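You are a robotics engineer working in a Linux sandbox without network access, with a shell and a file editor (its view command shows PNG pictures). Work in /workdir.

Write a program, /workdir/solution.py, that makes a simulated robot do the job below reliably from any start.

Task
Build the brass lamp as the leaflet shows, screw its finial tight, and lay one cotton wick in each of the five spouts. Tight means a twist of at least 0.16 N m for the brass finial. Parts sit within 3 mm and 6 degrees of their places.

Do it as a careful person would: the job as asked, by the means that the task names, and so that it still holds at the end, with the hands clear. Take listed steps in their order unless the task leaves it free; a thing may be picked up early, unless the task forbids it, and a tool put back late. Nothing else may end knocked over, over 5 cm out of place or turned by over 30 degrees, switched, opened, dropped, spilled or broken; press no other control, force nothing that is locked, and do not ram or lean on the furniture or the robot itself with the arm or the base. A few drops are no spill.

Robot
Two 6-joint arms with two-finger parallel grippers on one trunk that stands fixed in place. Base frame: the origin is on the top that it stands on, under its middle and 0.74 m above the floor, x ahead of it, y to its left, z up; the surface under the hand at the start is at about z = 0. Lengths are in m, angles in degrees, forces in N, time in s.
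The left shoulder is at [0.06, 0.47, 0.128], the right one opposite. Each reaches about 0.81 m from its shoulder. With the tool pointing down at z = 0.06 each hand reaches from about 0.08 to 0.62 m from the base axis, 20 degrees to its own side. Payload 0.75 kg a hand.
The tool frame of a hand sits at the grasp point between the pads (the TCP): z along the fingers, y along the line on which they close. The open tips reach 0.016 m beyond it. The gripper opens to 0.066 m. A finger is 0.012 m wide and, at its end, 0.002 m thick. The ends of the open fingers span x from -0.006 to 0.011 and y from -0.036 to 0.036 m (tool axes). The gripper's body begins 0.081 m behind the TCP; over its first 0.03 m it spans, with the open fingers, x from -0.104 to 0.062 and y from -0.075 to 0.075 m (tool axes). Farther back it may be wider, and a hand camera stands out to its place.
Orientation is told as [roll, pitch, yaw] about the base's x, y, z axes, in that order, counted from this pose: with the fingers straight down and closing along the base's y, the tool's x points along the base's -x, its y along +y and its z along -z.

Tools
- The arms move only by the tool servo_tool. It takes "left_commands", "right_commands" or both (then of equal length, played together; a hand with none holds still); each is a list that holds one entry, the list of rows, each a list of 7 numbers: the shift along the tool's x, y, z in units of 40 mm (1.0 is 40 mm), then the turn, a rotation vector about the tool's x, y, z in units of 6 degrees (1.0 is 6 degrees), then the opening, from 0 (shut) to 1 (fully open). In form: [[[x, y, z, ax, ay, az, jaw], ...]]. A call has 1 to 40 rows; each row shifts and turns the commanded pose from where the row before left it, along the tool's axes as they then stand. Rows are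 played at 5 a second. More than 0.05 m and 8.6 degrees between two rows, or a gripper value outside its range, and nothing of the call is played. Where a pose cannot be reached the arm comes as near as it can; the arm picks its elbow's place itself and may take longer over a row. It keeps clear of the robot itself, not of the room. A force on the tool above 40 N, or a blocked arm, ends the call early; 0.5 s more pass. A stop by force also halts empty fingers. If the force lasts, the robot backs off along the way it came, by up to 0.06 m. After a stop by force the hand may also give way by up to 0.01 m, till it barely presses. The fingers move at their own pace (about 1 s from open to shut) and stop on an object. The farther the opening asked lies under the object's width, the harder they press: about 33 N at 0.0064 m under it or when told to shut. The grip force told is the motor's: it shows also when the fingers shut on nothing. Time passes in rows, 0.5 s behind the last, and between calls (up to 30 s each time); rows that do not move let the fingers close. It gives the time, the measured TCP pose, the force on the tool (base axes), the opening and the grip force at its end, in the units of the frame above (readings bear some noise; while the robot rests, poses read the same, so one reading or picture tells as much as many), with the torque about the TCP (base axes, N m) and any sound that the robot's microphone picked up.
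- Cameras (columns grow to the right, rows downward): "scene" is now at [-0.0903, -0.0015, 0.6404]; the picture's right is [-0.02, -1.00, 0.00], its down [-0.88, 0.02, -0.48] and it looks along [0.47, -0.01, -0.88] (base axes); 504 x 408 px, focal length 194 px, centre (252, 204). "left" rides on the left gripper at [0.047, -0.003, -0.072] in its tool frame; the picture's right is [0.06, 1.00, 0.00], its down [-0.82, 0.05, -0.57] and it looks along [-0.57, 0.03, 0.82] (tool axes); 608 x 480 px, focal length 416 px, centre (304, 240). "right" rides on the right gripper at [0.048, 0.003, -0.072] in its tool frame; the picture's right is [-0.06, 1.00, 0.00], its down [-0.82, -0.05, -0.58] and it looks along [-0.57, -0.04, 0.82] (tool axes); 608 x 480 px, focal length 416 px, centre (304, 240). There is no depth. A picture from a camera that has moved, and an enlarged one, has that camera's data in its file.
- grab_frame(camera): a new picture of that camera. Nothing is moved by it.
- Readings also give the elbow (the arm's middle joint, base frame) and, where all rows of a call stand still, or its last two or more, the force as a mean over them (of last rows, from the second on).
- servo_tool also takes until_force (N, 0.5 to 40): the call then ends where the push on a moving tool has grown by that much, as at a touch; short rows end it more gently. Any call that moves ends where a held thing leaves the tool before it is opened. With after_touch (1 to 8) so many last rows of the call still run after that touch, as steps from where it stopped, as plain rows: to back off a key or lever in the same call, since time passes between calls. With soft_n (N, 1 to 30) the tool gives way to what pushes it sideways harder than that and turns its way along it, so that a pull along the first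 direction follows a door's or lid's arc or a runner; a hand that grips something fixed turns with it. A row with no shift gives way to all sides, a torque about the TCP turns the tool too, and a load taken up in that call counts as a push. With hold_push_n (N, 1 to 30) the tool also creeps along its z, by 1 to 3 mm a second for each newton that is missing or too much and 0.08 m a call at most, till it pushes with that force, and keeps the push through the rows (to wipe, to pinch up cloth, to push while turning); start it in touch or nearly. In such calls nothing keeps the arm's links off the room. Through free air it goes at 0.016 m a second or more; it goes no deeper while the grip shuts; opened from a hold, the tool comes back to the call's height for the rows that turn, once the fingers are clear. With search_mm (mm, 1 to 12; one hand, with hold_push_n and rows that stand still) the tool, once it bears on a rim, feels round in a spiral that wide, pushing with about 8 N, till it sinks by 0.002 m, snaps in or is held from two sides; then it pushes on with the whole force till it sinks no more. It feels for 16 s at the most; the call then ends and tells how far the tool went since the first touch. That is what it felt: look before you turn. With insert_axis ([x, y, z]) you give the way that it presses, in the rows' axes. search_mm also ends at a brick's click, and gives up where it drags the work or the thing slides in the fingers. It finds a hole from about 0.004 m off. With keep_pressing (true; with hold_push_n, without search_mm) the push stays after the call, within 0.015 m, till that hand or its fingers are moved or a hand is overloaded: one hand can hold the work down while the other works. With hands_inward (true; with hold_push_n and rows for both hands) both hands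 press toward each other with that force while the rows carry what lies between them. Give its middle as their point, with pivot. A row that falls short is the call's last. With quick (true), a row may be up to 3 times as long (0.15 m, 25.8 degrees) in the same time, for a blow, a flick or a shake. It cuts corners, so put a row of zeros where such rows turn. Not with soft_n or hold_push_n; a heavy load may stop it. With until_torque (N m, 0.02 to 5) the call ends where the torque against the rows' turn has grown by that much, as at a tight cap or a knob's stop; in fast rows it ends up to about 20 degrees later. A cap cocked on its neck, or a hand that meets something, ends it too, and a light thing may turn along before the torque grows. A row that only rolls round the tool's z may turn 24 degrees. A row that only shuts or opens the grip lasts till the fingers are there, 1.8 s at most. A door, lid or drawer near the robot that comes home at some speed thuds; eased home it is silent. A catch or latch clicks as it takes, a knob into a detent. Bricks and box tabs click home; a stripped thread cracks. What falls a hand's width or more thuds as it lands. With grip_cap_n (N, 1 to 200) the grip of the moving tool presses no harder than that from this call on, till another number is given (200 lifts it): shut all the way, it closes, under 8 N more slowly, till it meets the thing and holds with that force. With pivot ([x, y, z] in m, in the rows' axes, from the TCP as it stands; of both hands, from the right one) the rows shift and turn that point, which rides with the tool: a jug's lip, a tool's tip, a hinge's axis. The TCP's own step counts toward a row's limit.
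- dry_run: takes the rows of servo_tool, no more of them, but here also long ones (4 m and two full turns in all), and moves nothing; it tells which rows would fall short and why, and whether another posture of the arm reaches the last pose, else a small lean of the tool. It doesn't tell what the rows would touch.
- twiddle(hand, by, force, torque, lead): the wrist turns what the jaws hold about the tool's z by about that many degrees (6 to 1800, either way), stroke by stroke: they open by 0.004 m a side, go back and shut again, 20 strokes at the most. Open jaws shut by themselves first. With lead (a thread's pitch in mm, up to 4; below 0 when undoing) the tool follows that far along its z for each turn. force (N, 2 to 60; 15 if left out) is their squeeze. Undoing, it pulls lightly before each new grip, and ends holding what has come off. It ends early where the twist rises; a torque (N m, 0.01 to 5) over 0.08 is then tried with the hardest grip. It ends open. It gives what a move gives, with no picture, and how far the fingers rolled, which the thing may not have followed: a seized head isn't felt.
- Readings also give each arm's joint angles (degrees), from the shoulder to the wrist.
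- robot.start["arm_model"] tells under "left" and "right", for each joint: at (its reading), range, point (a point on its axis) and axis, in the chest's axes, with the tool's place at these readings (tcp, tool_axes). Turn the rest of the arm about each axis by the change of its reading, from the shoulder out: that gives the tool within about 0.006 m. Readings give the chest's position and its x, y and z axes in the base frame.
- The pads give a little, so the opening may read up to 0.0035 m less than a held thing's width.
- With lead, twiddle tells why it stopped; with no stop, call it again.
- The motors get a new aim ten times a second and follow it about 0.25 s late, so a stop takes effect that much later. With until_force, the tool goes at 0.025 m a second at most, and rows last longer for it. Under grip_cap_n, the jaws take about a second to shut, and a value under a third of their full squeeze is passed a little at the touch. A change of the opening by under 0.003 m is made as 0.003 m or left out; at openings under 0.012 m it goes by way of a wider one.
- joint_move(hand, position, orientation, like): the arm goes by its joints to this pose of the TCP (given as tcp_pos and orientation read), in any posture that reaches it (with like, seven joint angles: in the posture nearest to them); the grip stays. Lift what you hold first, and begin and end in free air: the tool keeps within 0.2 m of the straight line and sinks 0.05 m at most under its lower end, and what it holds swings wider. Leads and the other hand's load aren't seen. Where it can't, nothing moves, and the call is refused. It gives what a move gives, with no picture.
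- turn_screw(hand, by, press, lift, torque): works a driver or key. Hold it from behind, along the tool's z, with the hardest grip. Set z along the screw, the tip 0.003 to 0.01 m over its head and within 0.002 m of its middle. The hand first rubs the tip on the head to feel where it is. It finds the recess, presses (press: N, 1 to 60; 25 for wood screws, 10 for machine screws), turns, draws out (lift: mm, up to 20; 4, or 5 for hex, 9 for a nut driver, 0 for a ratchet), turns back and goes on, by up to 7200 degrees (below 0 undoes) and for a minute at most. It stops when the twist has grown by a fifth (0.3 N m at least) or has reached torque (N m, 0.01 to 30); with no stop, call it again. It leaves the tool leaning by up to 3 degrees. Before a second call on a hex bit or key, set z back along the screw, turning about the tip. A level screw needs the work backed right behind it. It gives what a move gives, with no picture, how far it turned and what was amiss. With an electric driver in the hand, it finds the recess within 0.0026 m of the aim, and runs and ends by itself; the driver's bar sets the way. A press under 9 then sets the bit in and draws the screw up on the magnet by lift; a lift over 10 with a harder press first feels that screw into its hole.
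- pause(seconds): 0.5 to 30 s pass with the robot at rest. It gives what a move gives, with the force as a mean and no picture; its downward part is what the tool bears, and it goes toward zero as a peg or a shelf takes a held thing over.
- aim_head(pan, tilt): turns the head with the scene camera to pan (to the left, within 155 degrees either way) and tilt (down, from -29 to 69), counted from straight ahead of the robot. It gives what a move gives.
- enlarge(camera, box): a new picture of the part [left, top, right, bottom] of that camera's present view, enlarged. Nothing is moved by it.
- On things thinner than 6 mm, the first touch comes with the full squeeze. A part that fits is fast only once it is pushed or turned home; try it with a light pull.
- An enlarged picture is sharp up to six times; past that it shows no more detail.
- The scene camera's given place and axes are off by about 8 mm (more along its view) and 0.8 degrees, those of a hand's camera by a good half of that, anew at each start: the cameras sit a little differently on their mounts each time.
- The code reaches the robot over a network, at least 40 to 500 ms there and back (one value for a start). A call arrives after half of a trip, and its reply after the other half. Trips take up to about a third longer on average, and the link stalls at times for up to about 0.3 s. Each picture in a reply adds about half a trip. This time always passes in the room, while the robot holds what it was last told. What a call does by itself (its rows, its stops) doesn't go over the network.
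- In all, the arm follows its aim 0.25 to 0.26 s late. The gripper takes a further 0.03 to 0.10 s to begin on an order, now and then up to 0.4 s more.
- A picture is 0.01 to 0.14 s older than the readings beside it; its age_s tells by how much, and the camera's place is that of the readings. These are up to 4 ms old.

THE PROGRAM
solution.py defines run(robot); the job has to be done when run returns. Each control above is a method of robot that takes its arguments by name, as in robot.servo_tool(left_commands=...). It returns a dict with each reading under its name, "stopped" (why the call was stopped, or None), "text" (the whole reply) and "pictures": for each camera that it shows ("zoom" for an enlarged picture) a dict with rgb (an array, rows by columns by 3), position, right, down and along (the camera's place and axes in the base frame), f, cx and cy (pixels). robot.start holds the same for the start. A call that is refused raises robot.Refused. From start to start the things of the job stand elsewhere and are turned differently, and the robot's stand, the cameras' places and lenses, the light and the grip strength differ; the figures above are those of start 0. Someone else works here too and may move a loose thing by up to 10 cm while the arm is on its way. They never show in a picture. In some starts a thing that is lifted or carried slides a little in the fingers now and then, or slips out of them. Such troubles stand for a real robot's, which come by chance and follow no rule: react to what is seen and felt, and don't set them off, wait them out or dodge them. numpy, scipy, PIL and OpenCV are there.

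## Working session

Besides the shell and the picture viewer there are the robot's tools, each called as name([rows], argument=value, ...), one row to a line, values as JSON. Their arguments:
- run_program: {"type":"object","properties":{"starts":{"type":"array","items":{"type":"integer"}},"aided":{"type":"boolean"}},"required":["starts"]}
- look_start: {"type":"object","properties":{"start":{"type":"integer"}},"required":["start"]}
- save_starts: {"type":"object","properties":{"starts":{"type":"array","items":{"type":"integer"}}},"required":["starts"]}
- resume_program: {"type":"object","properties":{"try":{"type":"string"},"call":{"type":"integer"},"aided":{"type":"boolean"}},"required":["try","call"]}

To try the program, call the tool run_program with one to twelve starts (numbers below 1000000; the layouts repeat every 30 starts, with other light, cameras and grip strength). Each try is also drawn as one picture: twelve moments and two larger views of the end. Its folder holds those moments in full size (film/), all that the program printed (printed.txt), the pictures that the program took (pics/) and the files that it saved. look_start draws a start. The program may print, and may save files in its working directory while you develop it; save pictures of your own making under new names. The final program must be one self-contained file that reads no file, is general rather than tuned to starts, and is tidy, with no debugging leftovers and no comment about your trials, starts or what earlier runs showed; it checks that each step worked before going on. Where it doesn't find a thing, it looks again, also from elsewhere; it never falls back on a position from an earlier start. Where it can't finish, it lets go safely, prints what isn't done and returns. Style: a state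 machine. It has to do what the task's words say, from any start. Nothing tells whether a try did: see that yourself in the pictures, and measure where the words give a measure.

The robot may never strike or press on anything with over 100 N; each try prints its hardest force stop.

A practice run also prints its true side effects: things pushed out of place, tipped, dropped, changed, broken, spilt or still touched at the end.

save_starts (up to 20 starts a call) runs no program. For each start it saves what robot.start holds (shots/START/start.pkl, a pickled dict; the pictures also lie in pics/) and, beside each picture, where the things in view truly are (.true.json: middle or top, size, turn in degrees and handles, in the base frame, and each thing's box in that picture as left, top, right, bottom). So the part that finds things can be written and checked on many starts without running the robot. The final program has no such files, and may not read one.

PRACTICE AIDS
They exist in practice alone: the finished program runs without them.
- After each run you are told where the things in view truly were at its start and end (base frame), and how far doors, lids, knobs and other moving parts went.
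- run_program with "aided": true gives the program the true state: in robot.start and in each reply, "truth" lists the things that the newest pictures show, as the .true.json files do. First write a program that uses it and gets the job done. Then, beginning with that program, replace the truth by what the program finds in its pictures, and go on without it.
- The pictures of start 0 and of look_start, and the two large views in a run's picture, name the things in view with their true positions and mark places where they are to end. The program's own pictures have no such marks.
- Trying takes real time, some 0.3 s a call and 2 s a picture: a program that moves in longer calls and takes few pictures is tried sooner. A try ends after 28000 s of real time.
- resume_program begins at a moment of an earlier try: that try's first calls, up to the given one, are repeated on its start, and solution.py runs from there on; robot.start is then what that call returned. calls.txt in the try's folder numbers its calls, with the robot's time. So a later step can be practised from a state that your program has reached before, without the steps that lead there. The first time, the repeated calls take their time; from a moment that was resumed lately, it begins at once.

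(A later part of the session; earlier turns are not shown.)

```bash
cd /workdir && wc -l src/*.py && cat src/a_base.py src/b_picture.py src/c_arm.py
```

```text
   150 src/a_base.py
   224 src/b_picture.py
   308 src/c_arm.py
   238 src/d_shapes.py
   176 src/e_world.py
   163 src/f_find.py
   278 src/g_plan.py
   124 src/h_rig.py
   444 src/i_job.py
  2105 total
"""Builds the brass lamp: stem pieces, oil dish, sleeve, finial and five wicks.

The work board defines the frame in which everything is planned. Each arm calibrates
itself against the board's edges and its own fingers, parts are located by fitting their
outlines to pictures, and a state machine (class Job) runs and checks the leaflet's steps.
Lengths are in metres and angles in radians unless a name says otherwise.
"""
import math
from dataclasses import dataclass

import cv2
import numpy as np
from scipy import ndimage
from scipy.optimize import least_squares

MM = 0.001
DEG = math.pi / 180
X, Y, UP = np.eye(3)


class Setback(Exception):
    """A step did not work out; the state machine looks again and retries."""


class Stopped(Setback):
    """The robot has ended a move early."""


# ---------------------------------------------------------------------------- geometry

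def norm(v):
    return np.linalg.norm(v, axis=-1)


def unit(v):
    v = np.asarray(v, float)
    return v / np.maximum(norm(v), 1e-12)[..., None]


def flat(v):
    return np.asarray(v, float) * [1, 1, 0]


def wrap(angle):
    return (angle + math.pi) % (2 * math.pi) - math.pi


def heading(angle):
    return np.stack([np.cos(angle), np.sin(angle), np.zeros_like(angle, float)], -1)


def angle_between(a, b):
    return np.arccos(np.clip(np.sum(unit(a) * unit(b), -1), -1, 1))


def rotation(vector):
    """Rotation matrices for rotation vectors."""
    vector = np.asarray(vector, float)
    angle = norm(vector)[..., None, None]
    k = np.cross(np.eye(3), unit(vector)[..., None, :])
    return np.eye(3) + np.sin(angle) * k + (1 - np.cos(angle)) * k @ k


def turn(axis, angle):
    return rotation(np.multiply.outer(angle, axis))


def rotation_vector(R):
    """Inverse of rotation(), for angles short of a half turn."""
    skew = np.stack([R[..., 2, 1] - R[..., 1, 2], R[..., 0, 2] - R[..., 2, 0],
                     R[..., 1, 0] - R[..., 0, 1]], -1) / 2
    cosine = (np.trace(R, axis1=-2, axis2=-1) - 1) / 2
    return unit(skew) * np.arctan2(norm(skew), cosine)[..., None]


def swing(a, b):
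    """The shortest rotation that takes direction a to direction b."""
    axis = np.cross(a, b)
    if norm(axis) < 1e-9:
        axis = np.cross(a, X if abs(a[0]) < 0.9 else Y)
    return rotation(unit(axis) * angle_between(a, b))


@dataclass
class Pose:
    """A position and an orientation, or stacks of them."""
    p: np.ndarray
    R: np.ndarray

    def __matmul__(self, other):
        return Pose(self.p + (self.R @ other.p[..., None])[..., 0], self.R @ other.R)

    def __getitem__(self, index):
        return Pose(self.p[index], self.R[index])

    @property
    def axis(self):
        return self.R[..., 2]

    def inverse(self):
        back = np.swapaxes(self.R, -1, -2)
        return Pose(-(back @ self.p[..., None])[..., 0], back)

    def apply(self, points):
        return points @ np.swapaxes(self.R, -1, -2) + self.p[..., None, :]

    def at(self, point):
        return self.p + self.R @ np.asarray(point, float)

    def shifted(self, shift):
        return Pose(self.p + shift, self.R)

    def nudged(self, twist):
        """Shifted by twist[:3] and turned about its own origin by twist[3:]."""
        return Pose(self.p + twist[:3], rotation(twist[3:]) @ self.R)

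    def minus(self, other):
        """The twist that nudges other onto this pose."""
        spin = rotation_vector(self.R @ np.swapaxes(other.R, -1, -2))
        return np.concatenate([self.p - other.p, spin], -1)

    def flattened(self):
        """As a plain list of poses, whatever the shape of the stack."""
        shape = np.broadcast_shapes(self.p.shape[:-1], self.R.shape[:-2])
        return Pose(np.broadcast_to(self.p, shape + (3,)).reshape(-1, 3),
                    np.broadcast_to(self.R, shape + (3, 3)).reshape(-1, 3, 3))

    @staticmethod
    def stack(poses):
        return Pose(np.array([pose.p for pose in poses]), np.array([pose.R for pose in poses]))

    @staticmethod
    def upright(point, yaw=0.0):
        return Pose(point + np.zeros(np.shape(yaw) + (3,)), turn(UP, yaw))

    @staticmethod
    def along(point, axis):
        return Pose(np.asarray(point, float),
                    turn(UP, math.atan2(axis[1], axis[0])) @ turn(Y, angle_between(axis, UP)))


ORIGIN = Pose(np.zeros(3), np.eye(3))
FINGERS_DOWN = np.diag([-1.0, 1.0, -1.0])


def tool_axes(yaw, tilt=0.0):
    """Fingers down, then swung by tilt to point toward the heading yaw."""
    return turn(UP, yaw) @ turn(Y, -np.asarray(tilt)) @ FINGERS_DOWN


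# ---------------------------------------------------------------------------- pictures

def ramp(value, low, high):
    return np.clip((value - low) / (high - low), 0, 1)


def redness(rgb):
    return np.log((rgb[..., 0] + 6) / (rgb[..., 1] + 6))


def yellowness(rgb):
    return np.log((rgb[..., 1] + 6) / (rgb[..., 2] + 6))


def is_brass(rgb):
    return ramp(yellowness(rgb), 0.3, 0.5)


def is_board(rgb):
    return ramp(redness(rgb), 0.26, 0.38) * ramp(yellowness(rgb), 0.45, 0.33)


def is_pale(rgb):
    return (ramp(rgb[..., 1], 45, 70) * ramp(redness(rgb), 0.3, 0.2)
            * ramp(yellowness(rgb), 0.5, 0.38))


def board_edge(inner, outer):
    return is_board(inner) * is_pale(outer)


def finger_edge(inner, outer):
    inner, outer = inner.max(-1), outer.max(-1)
    return ramp(inner, 75, 55) * ramp(outer - inner, 15, 35)


def brass_edge(inner, outer):
    return (0.1 + 0.9 * is_brass(inner)) * (1 - 0.85 * is_brass(outer))


def cotton_edge(inner, outer):
    return (0.1 + 0.9 * is_pale(inner)) * (1 - 0.85 * is_pale(outer))


def hole_edge(inner, outer):
    return ramp(outer[..., 1] / (inner[..., 1] + 4), 1.2, 1.8) * ramp(yellowness(outer), 0.1, 0.3)


class Picture:
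    """An image with its lens data and the camera's pose (axes: right, down, along)."""

    def __init__(self, data):
        self.rgb = cv2.GaussianBlur(np.asarray(data["rgb"], np.float32), (0, 0), 0.7)
        self.size = np.array(self.rgb.shape[1::-1])
        self.f = data["f"]
        self.centre = np.array([data["cx"], data["cy"]]) - 0.5
        u, _, v = np.linalg.svd(np.column_stack([data["right"], data["down"], data["along"]]))
        self.told = Pose(np.array(data["position"], float), u @ v)
        self.pose = self.told

    def local(self, points):
        return (points - self.pose.p) @ self.pose.R

    def project(self, points):
        c = self.local(points)
        return self.centre + self.f * c[..., :2] / np.maximum(c[..., 2:], 1e-3)

    def ray(self, pixels):
        xy = (np.asarray(pixels, float) - self.centre) / self.f
        return unit(np.concatenate([xy, np.ones_like(xy[..., :1])], -1)) @ self.pose.R.T

    def on_level(self, pixels, z):
        """Where the rays through these pixels meet the height z."""
        ray = self.ray(pixels)
        return self.pose.p + ray * (z - self.pose.p[2]) / np.minimum(ray[..., 2:], -1e-3)

    def shows(self, points, margin=3):
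        pixels = self.project(points)
        return np.all((pixels > margin) & (pixels < self.size - 1 - margin), -1)

    def scale(self, point):
        """Pixels per metre at that point."""
        return self.f / max(self.local(point)[2], 0.01)

    def sample(self, pixels):
        grid = np.asarray(pixels, np.float32)
        grid = grid.reshape(len(grid), -1, 2)
        colours = cv2.remap(self.rgb, grid[..., 0], grid[..., 1], cv2.INTER_LINEAR,
                            borderMode=cv2.BORDER_REPLICATE)
        return colours.reshape(np.shape(pixels)[:-1] + (3,))

    def across(self, points, normals):
        """Image directions across an outline, and pixels gained that way per metre moved."""
        c = self.local(points)
        direction = unit((normals @ self.pose.R)[:, :2])
        lean = -np.sum(direction * c[:, :2], -1, keepdims=True) / c[:, 2:]
        return direction, self.f / c[:, 2:] * np.hstack([direction, lean]) @ self.pose.R.T

    def edges(self, points, normals, judge, reach):
        """Offsets (pixels, outward) of the best colour step near each outline point."""
        steps = np.arange(-math.ceil(reach) - 3, math.ceil(reach) + 3.1, 0.5)
        direction, _ = self.across(points, normals)
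        pixels = self.project(points)[:, None] + direction[:, None] * steps[:, None]
        strip = self.sample(pixels)
        logs = np.log(strip + 12)
        score = (np.minimum(norm(logs[:, 8:-4] - logs[:, 4:-8]), 1.5)
                 * judge(strip[:, 1:-11], strip[:, 11:-1])
                 * np.all((pixels[:, 6:-6] > 3) & (pixels[:, 6:-6] < self.size - 4), -1))
        best = np.argmax(score * (1 - 0.4 * (steps[6:-6] / (reach + 1)) ** 2), 1)
        rows = np.arange(len(points))[:, None]
        window = best[:, None] + np.arange(1, 12)
        colours = strip[rows, window]
        slope = np.sum(np.diff(colours, axis=1) * unit(colours[:, 8] - colours[:, 2])[:, None], -1)
        slope = np.maximum(slope - 0.35 * slope.max(1, keepdims=True), 1e-6)
        offset = np.sum(slope * (steps[window[:, :-1]] + 0.25), 1) / slope.sum(1)
        return offset, ramp(score[rows[:, 0], best], 0.06, 0.25)


def sight_normals(eye, points, tangents, outward):
    """Outward normals of the planes through the eye and each piece of an edge."""
    normals = unit(np.cross(points - eye, tangents))
    return normals * np.sign(np.sum(normals * outward, -1, keepdims=True) + 1e-12)


@dataclass
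class Fit:
    """A fitted pose, with the information that the pictures gave and how well they agree."""
    pose: Pose
    information: np.ndarray
    pull: np.ndarray
    support: float
    count: int


def fit_outline(outline, pictures, pose, prior, reaches, anchor=None, trust=40):
    """Moves a model until its outline lies on the pictures' edges.

    outline(picture, pose) yields (points, normals, judge) groups. prior is a 6x6
    information matrix that ties the pose to anchor. reaches are the search widths, in
    pixels, of the successive rounds. A group counts as at most trust independent points.
    """
    anchor = anchor or pose
    for reach in reaches:
        slopes, offsets, weights, found = [np.zeros((0, 6))], [[]], [[]], [[]]
        for picture in pictures:
            for points, normals, judge in outline(picture, pose):
                seen = picture.shows(points)
                if seen.any():
                    points, normals = points[seen], normals[seen]
                    offset, strength = picture.edges(points, normals, judge, reach)
                    gain = picture.across(points, normals)[1]
                    slopes.append(np.hstack([gain, np.cross(points - pose.p, gain)]))
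                    offsets.append(offset)
                    weights.append(strength * min(1, trust / len(points)) / 0.7 ** 2)
                    found.append(strength)
        slopes, offsets, weights, found = map(np.concatenate, (slopes, offsets, weights, found))
        drift, step = anchor.minus(pose), np.zeros(6)
        for width in np.geomspace(reach, max(0.8, reach / 5), 5):
            agreed = weights / (1 + ((offsets - slopes @ step) / width) ** 2) ** 2
            information = slopes.T @ (agreed[:, None] * slopes)
            step = np.linalg.solve(information + prior,
                                   slopes.T @ (agreed * offsets) + prior @ drift)
        pose = pose.nudged(step)
    misses = offsets - slopes @ step
    close = found * ramp(np.abs(misses), 2.2, 1.0)
    return Fit(pose, information, slopes.T @ (agreed * misses),
               float(close.sum() / max(len(close), 1)), len(close))


def spread(shift, tilt):
    """A prior with these standard deviations of position and orientation."""
    return np.diag(np.concatenate([np.ones(3) / shift, np.ones(3) / tilt]) ** 2)


# ---------------------------------------------------------------------------- the board

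BOARD_HALF = np.array([0.14, 0.29])
BOARD_TOP, BOARD_ROUNDING = 0.012, 0.0035
RAIL_TOP, RAIL_OFFSET, RAIL_HALF = 0.02, 0.017, np.array([0.003, 0.09, 0.02])


def board_outline(picture, board):
    eye = board.inverse().at(picture.pose.p)
    for side in (X, -X, Y, -Y):
        along = np.cross(UP, side)
        depth, length = abs(side[:2] @ BOARD_HALF), abs(along[:2] @ BOARD_HALF)
        height = BOARD_ROUNDING if eye @ side > depth else BOARD_TOP - BOARD_ROUNDING
        points = (side * (depth - BOARD_ROUNDING) + UP * height
                  + np.outer(np.arange(-length + 0.01, length - 0.005, 0.006), along))
        normals = sight_normals(eye, points, along, side)
        yield board.apply(points + BOARD_ROUNDING * normals), normals @ board.R.T, board_edge


def find_board(picture):
    """The board's pose from the largest red area, or None."""
    red = ndimage.binary_opening(is_board(picture.rgb) > 0.5)
    rows, columns = np.nonzero(red)
    points = picture.on_level(np.column_stack([columns, rows]), BOARD_TOP)
    red[rows, columns] = norm(points - [0.3, 0, 0]) < 0.55
    labels, count = ndimage.label(red)
    if count == 0:
        return None
    rows, columns = np.nonzero(labels == np.argmax(np.bincount(labels.ravel())[1:]) + 1)
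    points = picture.on_level(np.column_stack([columns, rows]), BOARD_TOP)[:, :2]
    middle, sides, angle = cv2.minAreaRect(points.astype(np.float32))
    if np.abs(np.sort(sides) - 2 * BOARD_HALF).max() > 0.06:
        return None
    angle = angle * DEG + (math.pi / 2 if sides[0] > sides[1] else 0)
    return Pose.upright([*middle, 0], wrap(2 * angle) / 2)


def sight_board(picture, board, doubt, reaches):
    """Fits the board in a picture; doubt is that of the camera's place and direction."""
    about_camera = Pose(picture.pose.p, np.eye(3))
    offset = about_camera.inverse() @ board
    return fit_outline(lambda picture, pose: board_outline(picture, pose @ offset), [picture],
                       about_camera, spread(*doubt), reaches, trust=12)


def corrected_camera(picture, fit):
    """The camera pose at which the fitted model would be where it truly is."""
    return Pose(picture.pose.p, np.eye(3)) @ fit.pose.inverse() @ picture.pose


# ---------------------------------------------------------------------------- the arms

FULL_OPENING = 0.066
FINGERTIP = np.array([3.1, 0, 16]) * MM
# Corners of a finger as the hand camera sees it, in tool axes with y from the pad outward.
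FINGER = np.array([[15.9, 17.6, -20], [8.4, 0.9, 17.3], [7.5, 0.1, 15.9], [-1.3, 0.1, 16],
                   [-13.7, 3.5, -20]]) * MM


class Linkage:
    """An arm's nominal kinematics. Joints: waist, shoulder, elbow, forearm, wrist, hand."""

    def __init__(self, model, chest):
        joints = [0, 1, 3, 4, 5, 6]
        at = np.radians(model["at"])[joints]
        points = np.array(model["point"])[joints] + chest
        axes = np.array(model["axis"])[joints]
        self.shoulder, elbow, wrist = points[1], points[2], points[4]
        self.lengths = norm(np.diff([self.shoulder, elbow, wrist, model["tcp"] + chest], axis=0))
        self.signs = np.sign([axes[0] @ UP, 1, 1, axes[3] @ (wrist - elbow), 1,
                              axes[5] @ model["tool_axes"][2]])
        upper = elbow - self.shoulder
        self.crank = math.atan2(upper @ heading(at[0] * self.signs[0]), upper[2]) - at[1]
        self.limits = np.sort(np.radians(model["range"])[joints] * self.signs[:, None], 1)

    def chain(self, q):
        """The elbow, the wrist, the tool's pose and the forearm's and wrist's axes."""
        waist = turn(UP, q[..., 0])
        elbow = self.shoulder + self.lengths[0] * (waist @ turn(Y, q[..., 1] + self.crank))[..., 2]
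        forearm = waist @ turn(Y, q[..., 1] + q[..., 2]) @ turn(UP, q[..., 3])
        wrist = elbow + self.lengths[1] * forearm[..., 2]
        R = forearm @ turn(Y, q[..., 4]) @ turn(UP, q[..., 5])
        return elbow, wrist, Pose(wrist + self.lengths[2] * R[..., 2], R), forearm

    def forward(self, q):
        return self.chain(q)[2]

    def inverse(self, pose):
        """Joint angles with the elbow up; not a number where the pose is out of reach."""
        a, b, c = self.lengths
        reach = pose.p - c * pose.axis - self.shoulder
        waist = np.arctan2(reach[..., 1], reach[..., 0])
        span = norm(reach)
        lean = np.arctan2(norm(reach[..., :2]), reach[..., 2])
        with np.errstate(invalid="ignore"):
            upper = lean - np.arccos((a * a + span * span - b * b) / (2 * a * span))
            fore = lean + np.arccos((b * b + span * span - a * a) / (2 * b * span))
        R = turn(Y, -fore) @ turn(UP, -waist) @ pose.R
        shoulder = upper - self.crank
        return np.stack([waist, shoulder, fore - shoulder, np.arctan2(R[..., 1, 2], R[..., 0, 2]),
                         np.arccos(np.clip(R[..., 2, 2], -1, 1)),
                         np.arctan2(R[..., 2, 1], -R[..., 2, 0])], -1)

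    def allows(self, q, margin=1 * DEG):
        """Within the joints' ranges, and clear of folding up and of a straight wrist."""
        inside = np.all((q > self.limits[:, 0] + margin) & (q < self.limits[:, 1] - margin), -1)
        return inside & (q[..., 2] < 159 * DEG - margin) & (q[..., 4] > 7 * DEG + margin)

    def weight_torques(self, q, load):
        """The torque of the links' weight and a load (kg) about each joint."""
        elbow, wrist, tool, forearm = self.chain(q)
        lumps = ((elbow, 0.8), (wrist, 0.95), (tool.p, 0.33 + load))
        side = heading(q[..., 0] + math.pi / 2)
        joints = ((self.shoulder, side), (elbow, side), (wrist, forearm[..., 2]),
                  (wrist, forearm[..., 1]))
        torques = np.zeros(np.shape(q))
        for joint, (point, axis) in enumerate(joints, 1):
            for place, mass in lumps:
                if joint == 1 or place is not elbow:
                    torques[..., joint] += np.sum(np.cross(place - point, -9.8 * mass * UP) * axis, -1)
        return torques


class Calibration:
    """Joint offsets and the true places of an arm's base and camera, from sightings."""
    DOUBT = np.concatenate([np.array([1.0, 0.5, 0.5, 2.5, 2.0, 1.2]) * DEG,
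                            [0.012, 0.012, 0.0015], np.array([0.35, 0.35, 1.0]) * DEG,
                            [0.005, 0.004, 0.005], np.array([0.5, 0.5, 0.7]) * DEG])

    def __init__(self, linkage, mount):
        self.linkage, self.told_mount = linkage, mount
        self.sightings, self.finger_sightings = [], []
        self.set(np.zeros(18))

    def set(self, values):
        self.values, self.offsets = values, values[:6]
        pivot = Pose(self.linkage.shoulder, np.eye(3))
        self.base = pivot.nudged(values[6:12]) @ pivot.inverse()
        self.mount = self.told_mount.nudged(values[12:])

    def tool(self, q):
        return self.base @ self.linkage.forward(q + self.offsets)

    def joints(self, pose):
        return self.linkage.inverse(self.base.inverse() @ pose) - self.offsets

    def camera(self, q):
        return self.tool(q) @ self.mount

    @staticmethod
    def sighting(picture, fit):
        """The camera pose that a fit found, and weights for departures from it."""
        values, vectors = np.linalg.eigh(fit.information + np.eye(6))
        root = np.sqrt(np.maximum(values, 1))
        pose = corrected_camera(picture, fit)
        return pose.p, pose.R, root[:, None] * vectors.T, vectors.T @ fit.pull / root

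    def add_board(self, q, picture, fit):
        self.sightings.append((q, *self.sighting(picture, fit)))

    def add_fingers(self, picture, fit):
        self.finger_sightings.append(self.sighting(picture, fit))

    def solve(self):
        """Refits the values; returns each board sighting's misfit in standard deviations."""
        boards = [np.array(column) for column in zip(*self.sightings)]
        fingers = [np.array(column) for column in zip(*self.finger_sightings)]

        def misfit(camera, p, R, weights, pull):
            return (weights @ camera.minus(Pose(p, R))[..., None])[..., 0] + pull

        def residuals(scaled):
            self.set(scaled * self.DOUBT)
            parts = [scaled]
            if fingers:
                parts.append(misfit(self.mount, *fingers).ravel() / math.sqrt(len(fingers[0])))
            if boards:
                parts.append(misfit(self.camera(boards[0]), *boards[1:]).ravel())
            return np.concatenate(parts)

        result = least_squares(residuals, self.values / self.DOUBT, loss="soft_l1", f_scale=2,
                               max_nfev=25, ftol=1e-4)
        self.set(result.x * self.DOUBT)
        return norm(misfit(self.camera(boards[0]), *boards[1:])) if boards else np.zeros(0)


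def finger_outline(picture, tool, width):
    eye = tool.inverse().at(picture.pose.p)
    for side in (-1, 1):
        corners = (FINGER + [0, width / 2, 0]) * [1, side, 1]
        for a, b, outward in ((0, 1, X + side * Y), (2, 3, UP - side * Y), (3, 4, -X - side * Y)):
            along = corners[b] - corners[a]
            points = corners[a] + np.outer(np.linspace(0.12, 0.88, 6 if a == 2 else 14), along)
            yield tool.apply(points), sight_normals(eye, points, along, outward) @ tool.R.T, finger_edge


class Arm:
    """One arm, driven joint by joint so that sag and friction can be allowed for.

    A joint rests anywhere in a band about its command. The band's two ends are predicted
    from the weight on the joint and corrected by where the joint is found to stop.
    """
    SAG = np.array([0, 0.24, 0.2, 0, 0, 0]) * DEG
    DRAG = np.array([0, 0.22, 0.2, 0, 0, 0]) * DEG
    STICK = np.array([0.15, 0.2, 0.15, 0.05, 0.3, 0.1]) * DEG

    def __init__(self, robot, name):
        self.robot, self.name = robot, name
        start = robot.start
        self.linkage = Linkage(start["arm_model"][name], np.array(start["chest position"]))
        self.side = np.sign(self.linkage.shoulder[1])
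        self.held, self.learnt = None, np.zeros((2, 6))
        self.calibrated = self.parking = False
        self.bias = np.zeros(3)  # where this arm finds the rod, less where the head sees it
        self.read(start)
        self.jaw = self.width
        self.lose_track()
        self.calibration = Calibration(
            self.linkage, self.told.inverse() @ Picture(start["pictures"][name]).told)

    def read(self, reply):
        roll, pitch, yaw = np.radians(reply[self.name + "_orientation"])
        self.told = Pose(np.array(reply[self.name + "_tcp_pos"], float),
                         turn(UP, yaw) @ turn(Y, pitch) @ turn(X, roll) @ FINGERS_DOWN)
        self.q = self.linkage.inverse(self.told)
        self.width = reply[self.name + "_width"]
        self.reply = reply

    @property
    def pose(self):
        return self.calibration.tool(self.q)

    @property
    def load_pose(self):
        return self.pose @ self.held.pose

    def joints(self, pose):
        return self.calibration.joints(pose)

    def band(self, q):
        """Joint angle minus command for a joint that last moved up, and down."""
        torque = self.linkage.weight_torques(q, self.held.shape.mass if self.held else 0.0)
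        friction = self.STICK + self.DRAG * np.abs(torque)
        return (self.SAG * torque - friction + self.learnt[0],
                self.SAG * torque + friction + self.learnt[1])

    def lose_track(self):
        """Guesses the command after a call that has changed it in its own way."""
        self.command, self.tracked = self.q - np.mean(self.band(self.q), 0), False

    def jump(self, q):
        """Goes there by joint_move, after which the command is known exactly."""
        self.command = q - np.mean(self.band(q), 0)
        goal = self.linkage.forward(self.command)
        R = goal.R @ FINGERS_DOWN
        angles = math.atan2(R[2, 1], R[2, 2]), -math.asin(R[2, 0]), math.atan2(R[1, 0], R[0, 0])
        self.read(self.robot.joint_move(
            hand=self.name, position=goal.p.tolist(), orientation=np.degrees(angles).tolist(),
            like=np.degrees(np.insert(q * self.linkage.signs, 2, 0)).tolist()))
        self.tracked = True

    def commands_for(self, path):
        """Joint commands that lead the joints from where they are along this path."""
        low, high = self.band(path)
        lag, before, commands = self.q - self.command, self.q, []
        for q, up, down in zip(path, low, high):
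            moving = ramp(np.abs(q - before), 0.01 * DEG, 0.04 * DEG)
            lag = lag + moving * (np.where(q > before, up, down) - lag)
            commands.append(q - lag)
            before = q
        return np.array(commands)

    def rows_for(self, commands, quick):
        """servo_tool rows for these commands."""
        commands = np.vstack([self.command, commands])
        while True:
            poses = self.linkage.forward(commands)
            steps = poses[:-1].inverse() @ poses[1:]
            spins = rotation_vector(steps.R)
            long = np.nonzero((norm(steps.p) > 0.049) | (norm(spins) > (25 if quick else 8.5) * DEG))[0]
            if len(long) == 0:
                break
            commands = np.insert(commands, long + 1, (commands[long] + commands[long + 1]) / 2, 0)
        jaw = np.full((len(spins), 1), np.clip(self.jaw / FULL_OPENING, 0, 1))
        return np.hstack([steps.p / 0.04, spins / (6 * DEG), jaw])

    def learn(self, before, path):
        """Notes where in the band the joints that were last told to move have come to rest."""
        steps = np.diff(np.vstack([before, path]), axis=0)
        clear = np.abs(steps) > 0.04 * DEG
        last = len(steps) - 1 - np.argmax(clear[::-1], 0)
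        way = np.sign(steps[last, np.arange(6)]) * clear.any(0)
        moved = np.abs(self.q - before) > 0.1 * DEG
        for end, edge in enumerate(self.band(self.q)):
            miss = np.clip(self.q - self.command - edge, -1.5 * DEG, 1.5 * DEG)
            self.learnt[end] += 0.5 * miss * ((way == 1 - 2 * end) & (moved | (miss * way < 0)))

    def timed(self, waypoints, speed=0.04):
        """One set of joint angles per row along the waypoints, easing in and out."""
        corners = np.vstack([self.q, waypoints])
        shares = np.linspace(0, 1, 9)[1:, None, None]
        dense = corners[:-1] + shares * np.diff(corners, axis=0)
        dense = np.vstack([self.q, dense.swapaxes(0, 1).reshape(-1, 6)])
        poses = self.linkage.forward(dense)
        steps = poses[1:].minus(poses[:-1])
        rows = np.maximum(norm(steps[:, :3]) / speed, norm(steps[:, 3:]) / (7 * DEG))
        rows = np.maximum(rows, np.abs(np.diff(dense, axis=0)).max(1) / (10 * DEG))
        done = np.concatenate([[0], np.cumsum(rows + 1e-9)])
        count = math.ceil(done[-1] + (1.2 if speed * done[-1] > 0.012 else 0))
        pace = np.minimum(np.minimum(np.arange(count) + 0.7, count - np.arange(count) - 0.55), 1.4)
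        marks = np.cumsum(pace) / pace.sum() * done[-1]
        return np.column_stack([np.interp(marks, done, column) for column in dense.T])

    def send(self, rows, **options):
        reply = self.robot.servo_tool(**{self.name + "_commands": [np.asarray(rows).tolist()]}, **options)
        self.read(reply)
        if reply["stopped"]:
            self.lose_track()
            raise Stopped(f"the {self.name} arm was stopped: {reply['stopped']}")

    def follow(self, path, still=0, learning=True, **options):
        """Plays one set of joint angles per row, then some rows that stand still."""
        if not self.linkage.allows(path, 0).all() or np.abs(np.diff(path, axis=0)).max(initial=0) > 1:
            raise Setback(f"the {self.name} arm can't follow that path")
        before, commands = self.q, self.commands_for(path)
        rows = self.rows_for(np.vstack([commands] + [commands[-1]] * still), options.get("quick"))
        for first in range(0, len(rows), 40):
            self.send(rows[first:first + 40], **options)
        self.command = commands[-1]
        keep(kind="move", arm=self.name, before=before, path=path, q=self.q, command=self.command, learnt=self.learnt.copy(), held=self.held and self.held.shape.name, still=still, learning=learning, force=self.reply[self.name + "_contact_force"])  # dev
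        if learning:
            self.learn(before, path)

    def line(self, start, goal):
        """Joint angles along a straight line of the tool."""
        twist = goal.minus(start)
        count = 1 + int(max(norm(twist[:3]) / 0.008, norm(twist[3:]) / (4 * DEG)))
        twists = np.outer(np.arange(1, count + 1) / count, twist)
        path = self.joints(Pose(start.p + twists[:, :3], rotation(twists[:, 3:]) @ start.R))
        if not self.linkage.allows(path).all():
            raise Setback(f"the {self.name} arm can't go straight there")
        return path

    def glide(self, goal, speed=0.012, still=0, learning=True):
        """Moves the tool straight to the goal; speed is the distance per row."""
        self.follow(self.timed(self.line(self.pose, goal), speed), still, learning)

    def settle(self, goal, tolerance, point=FINGERTIP):
        """Glides there and corrects until the given point of the tool is that close."""
        for _ in range(3):
            self.glide(goal, speed=0.008, still=2)
            if norm(self.pose.at(point) - goal.at(point)) < tolerance:
                break

    def set_jaw(self, width, rows=1, **options):
        self.jaw = width
        self.send([[0.0] * 6 + [float(np.clip(width / FULL_OPENING, 0, 1))]] * rows, **options)
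```

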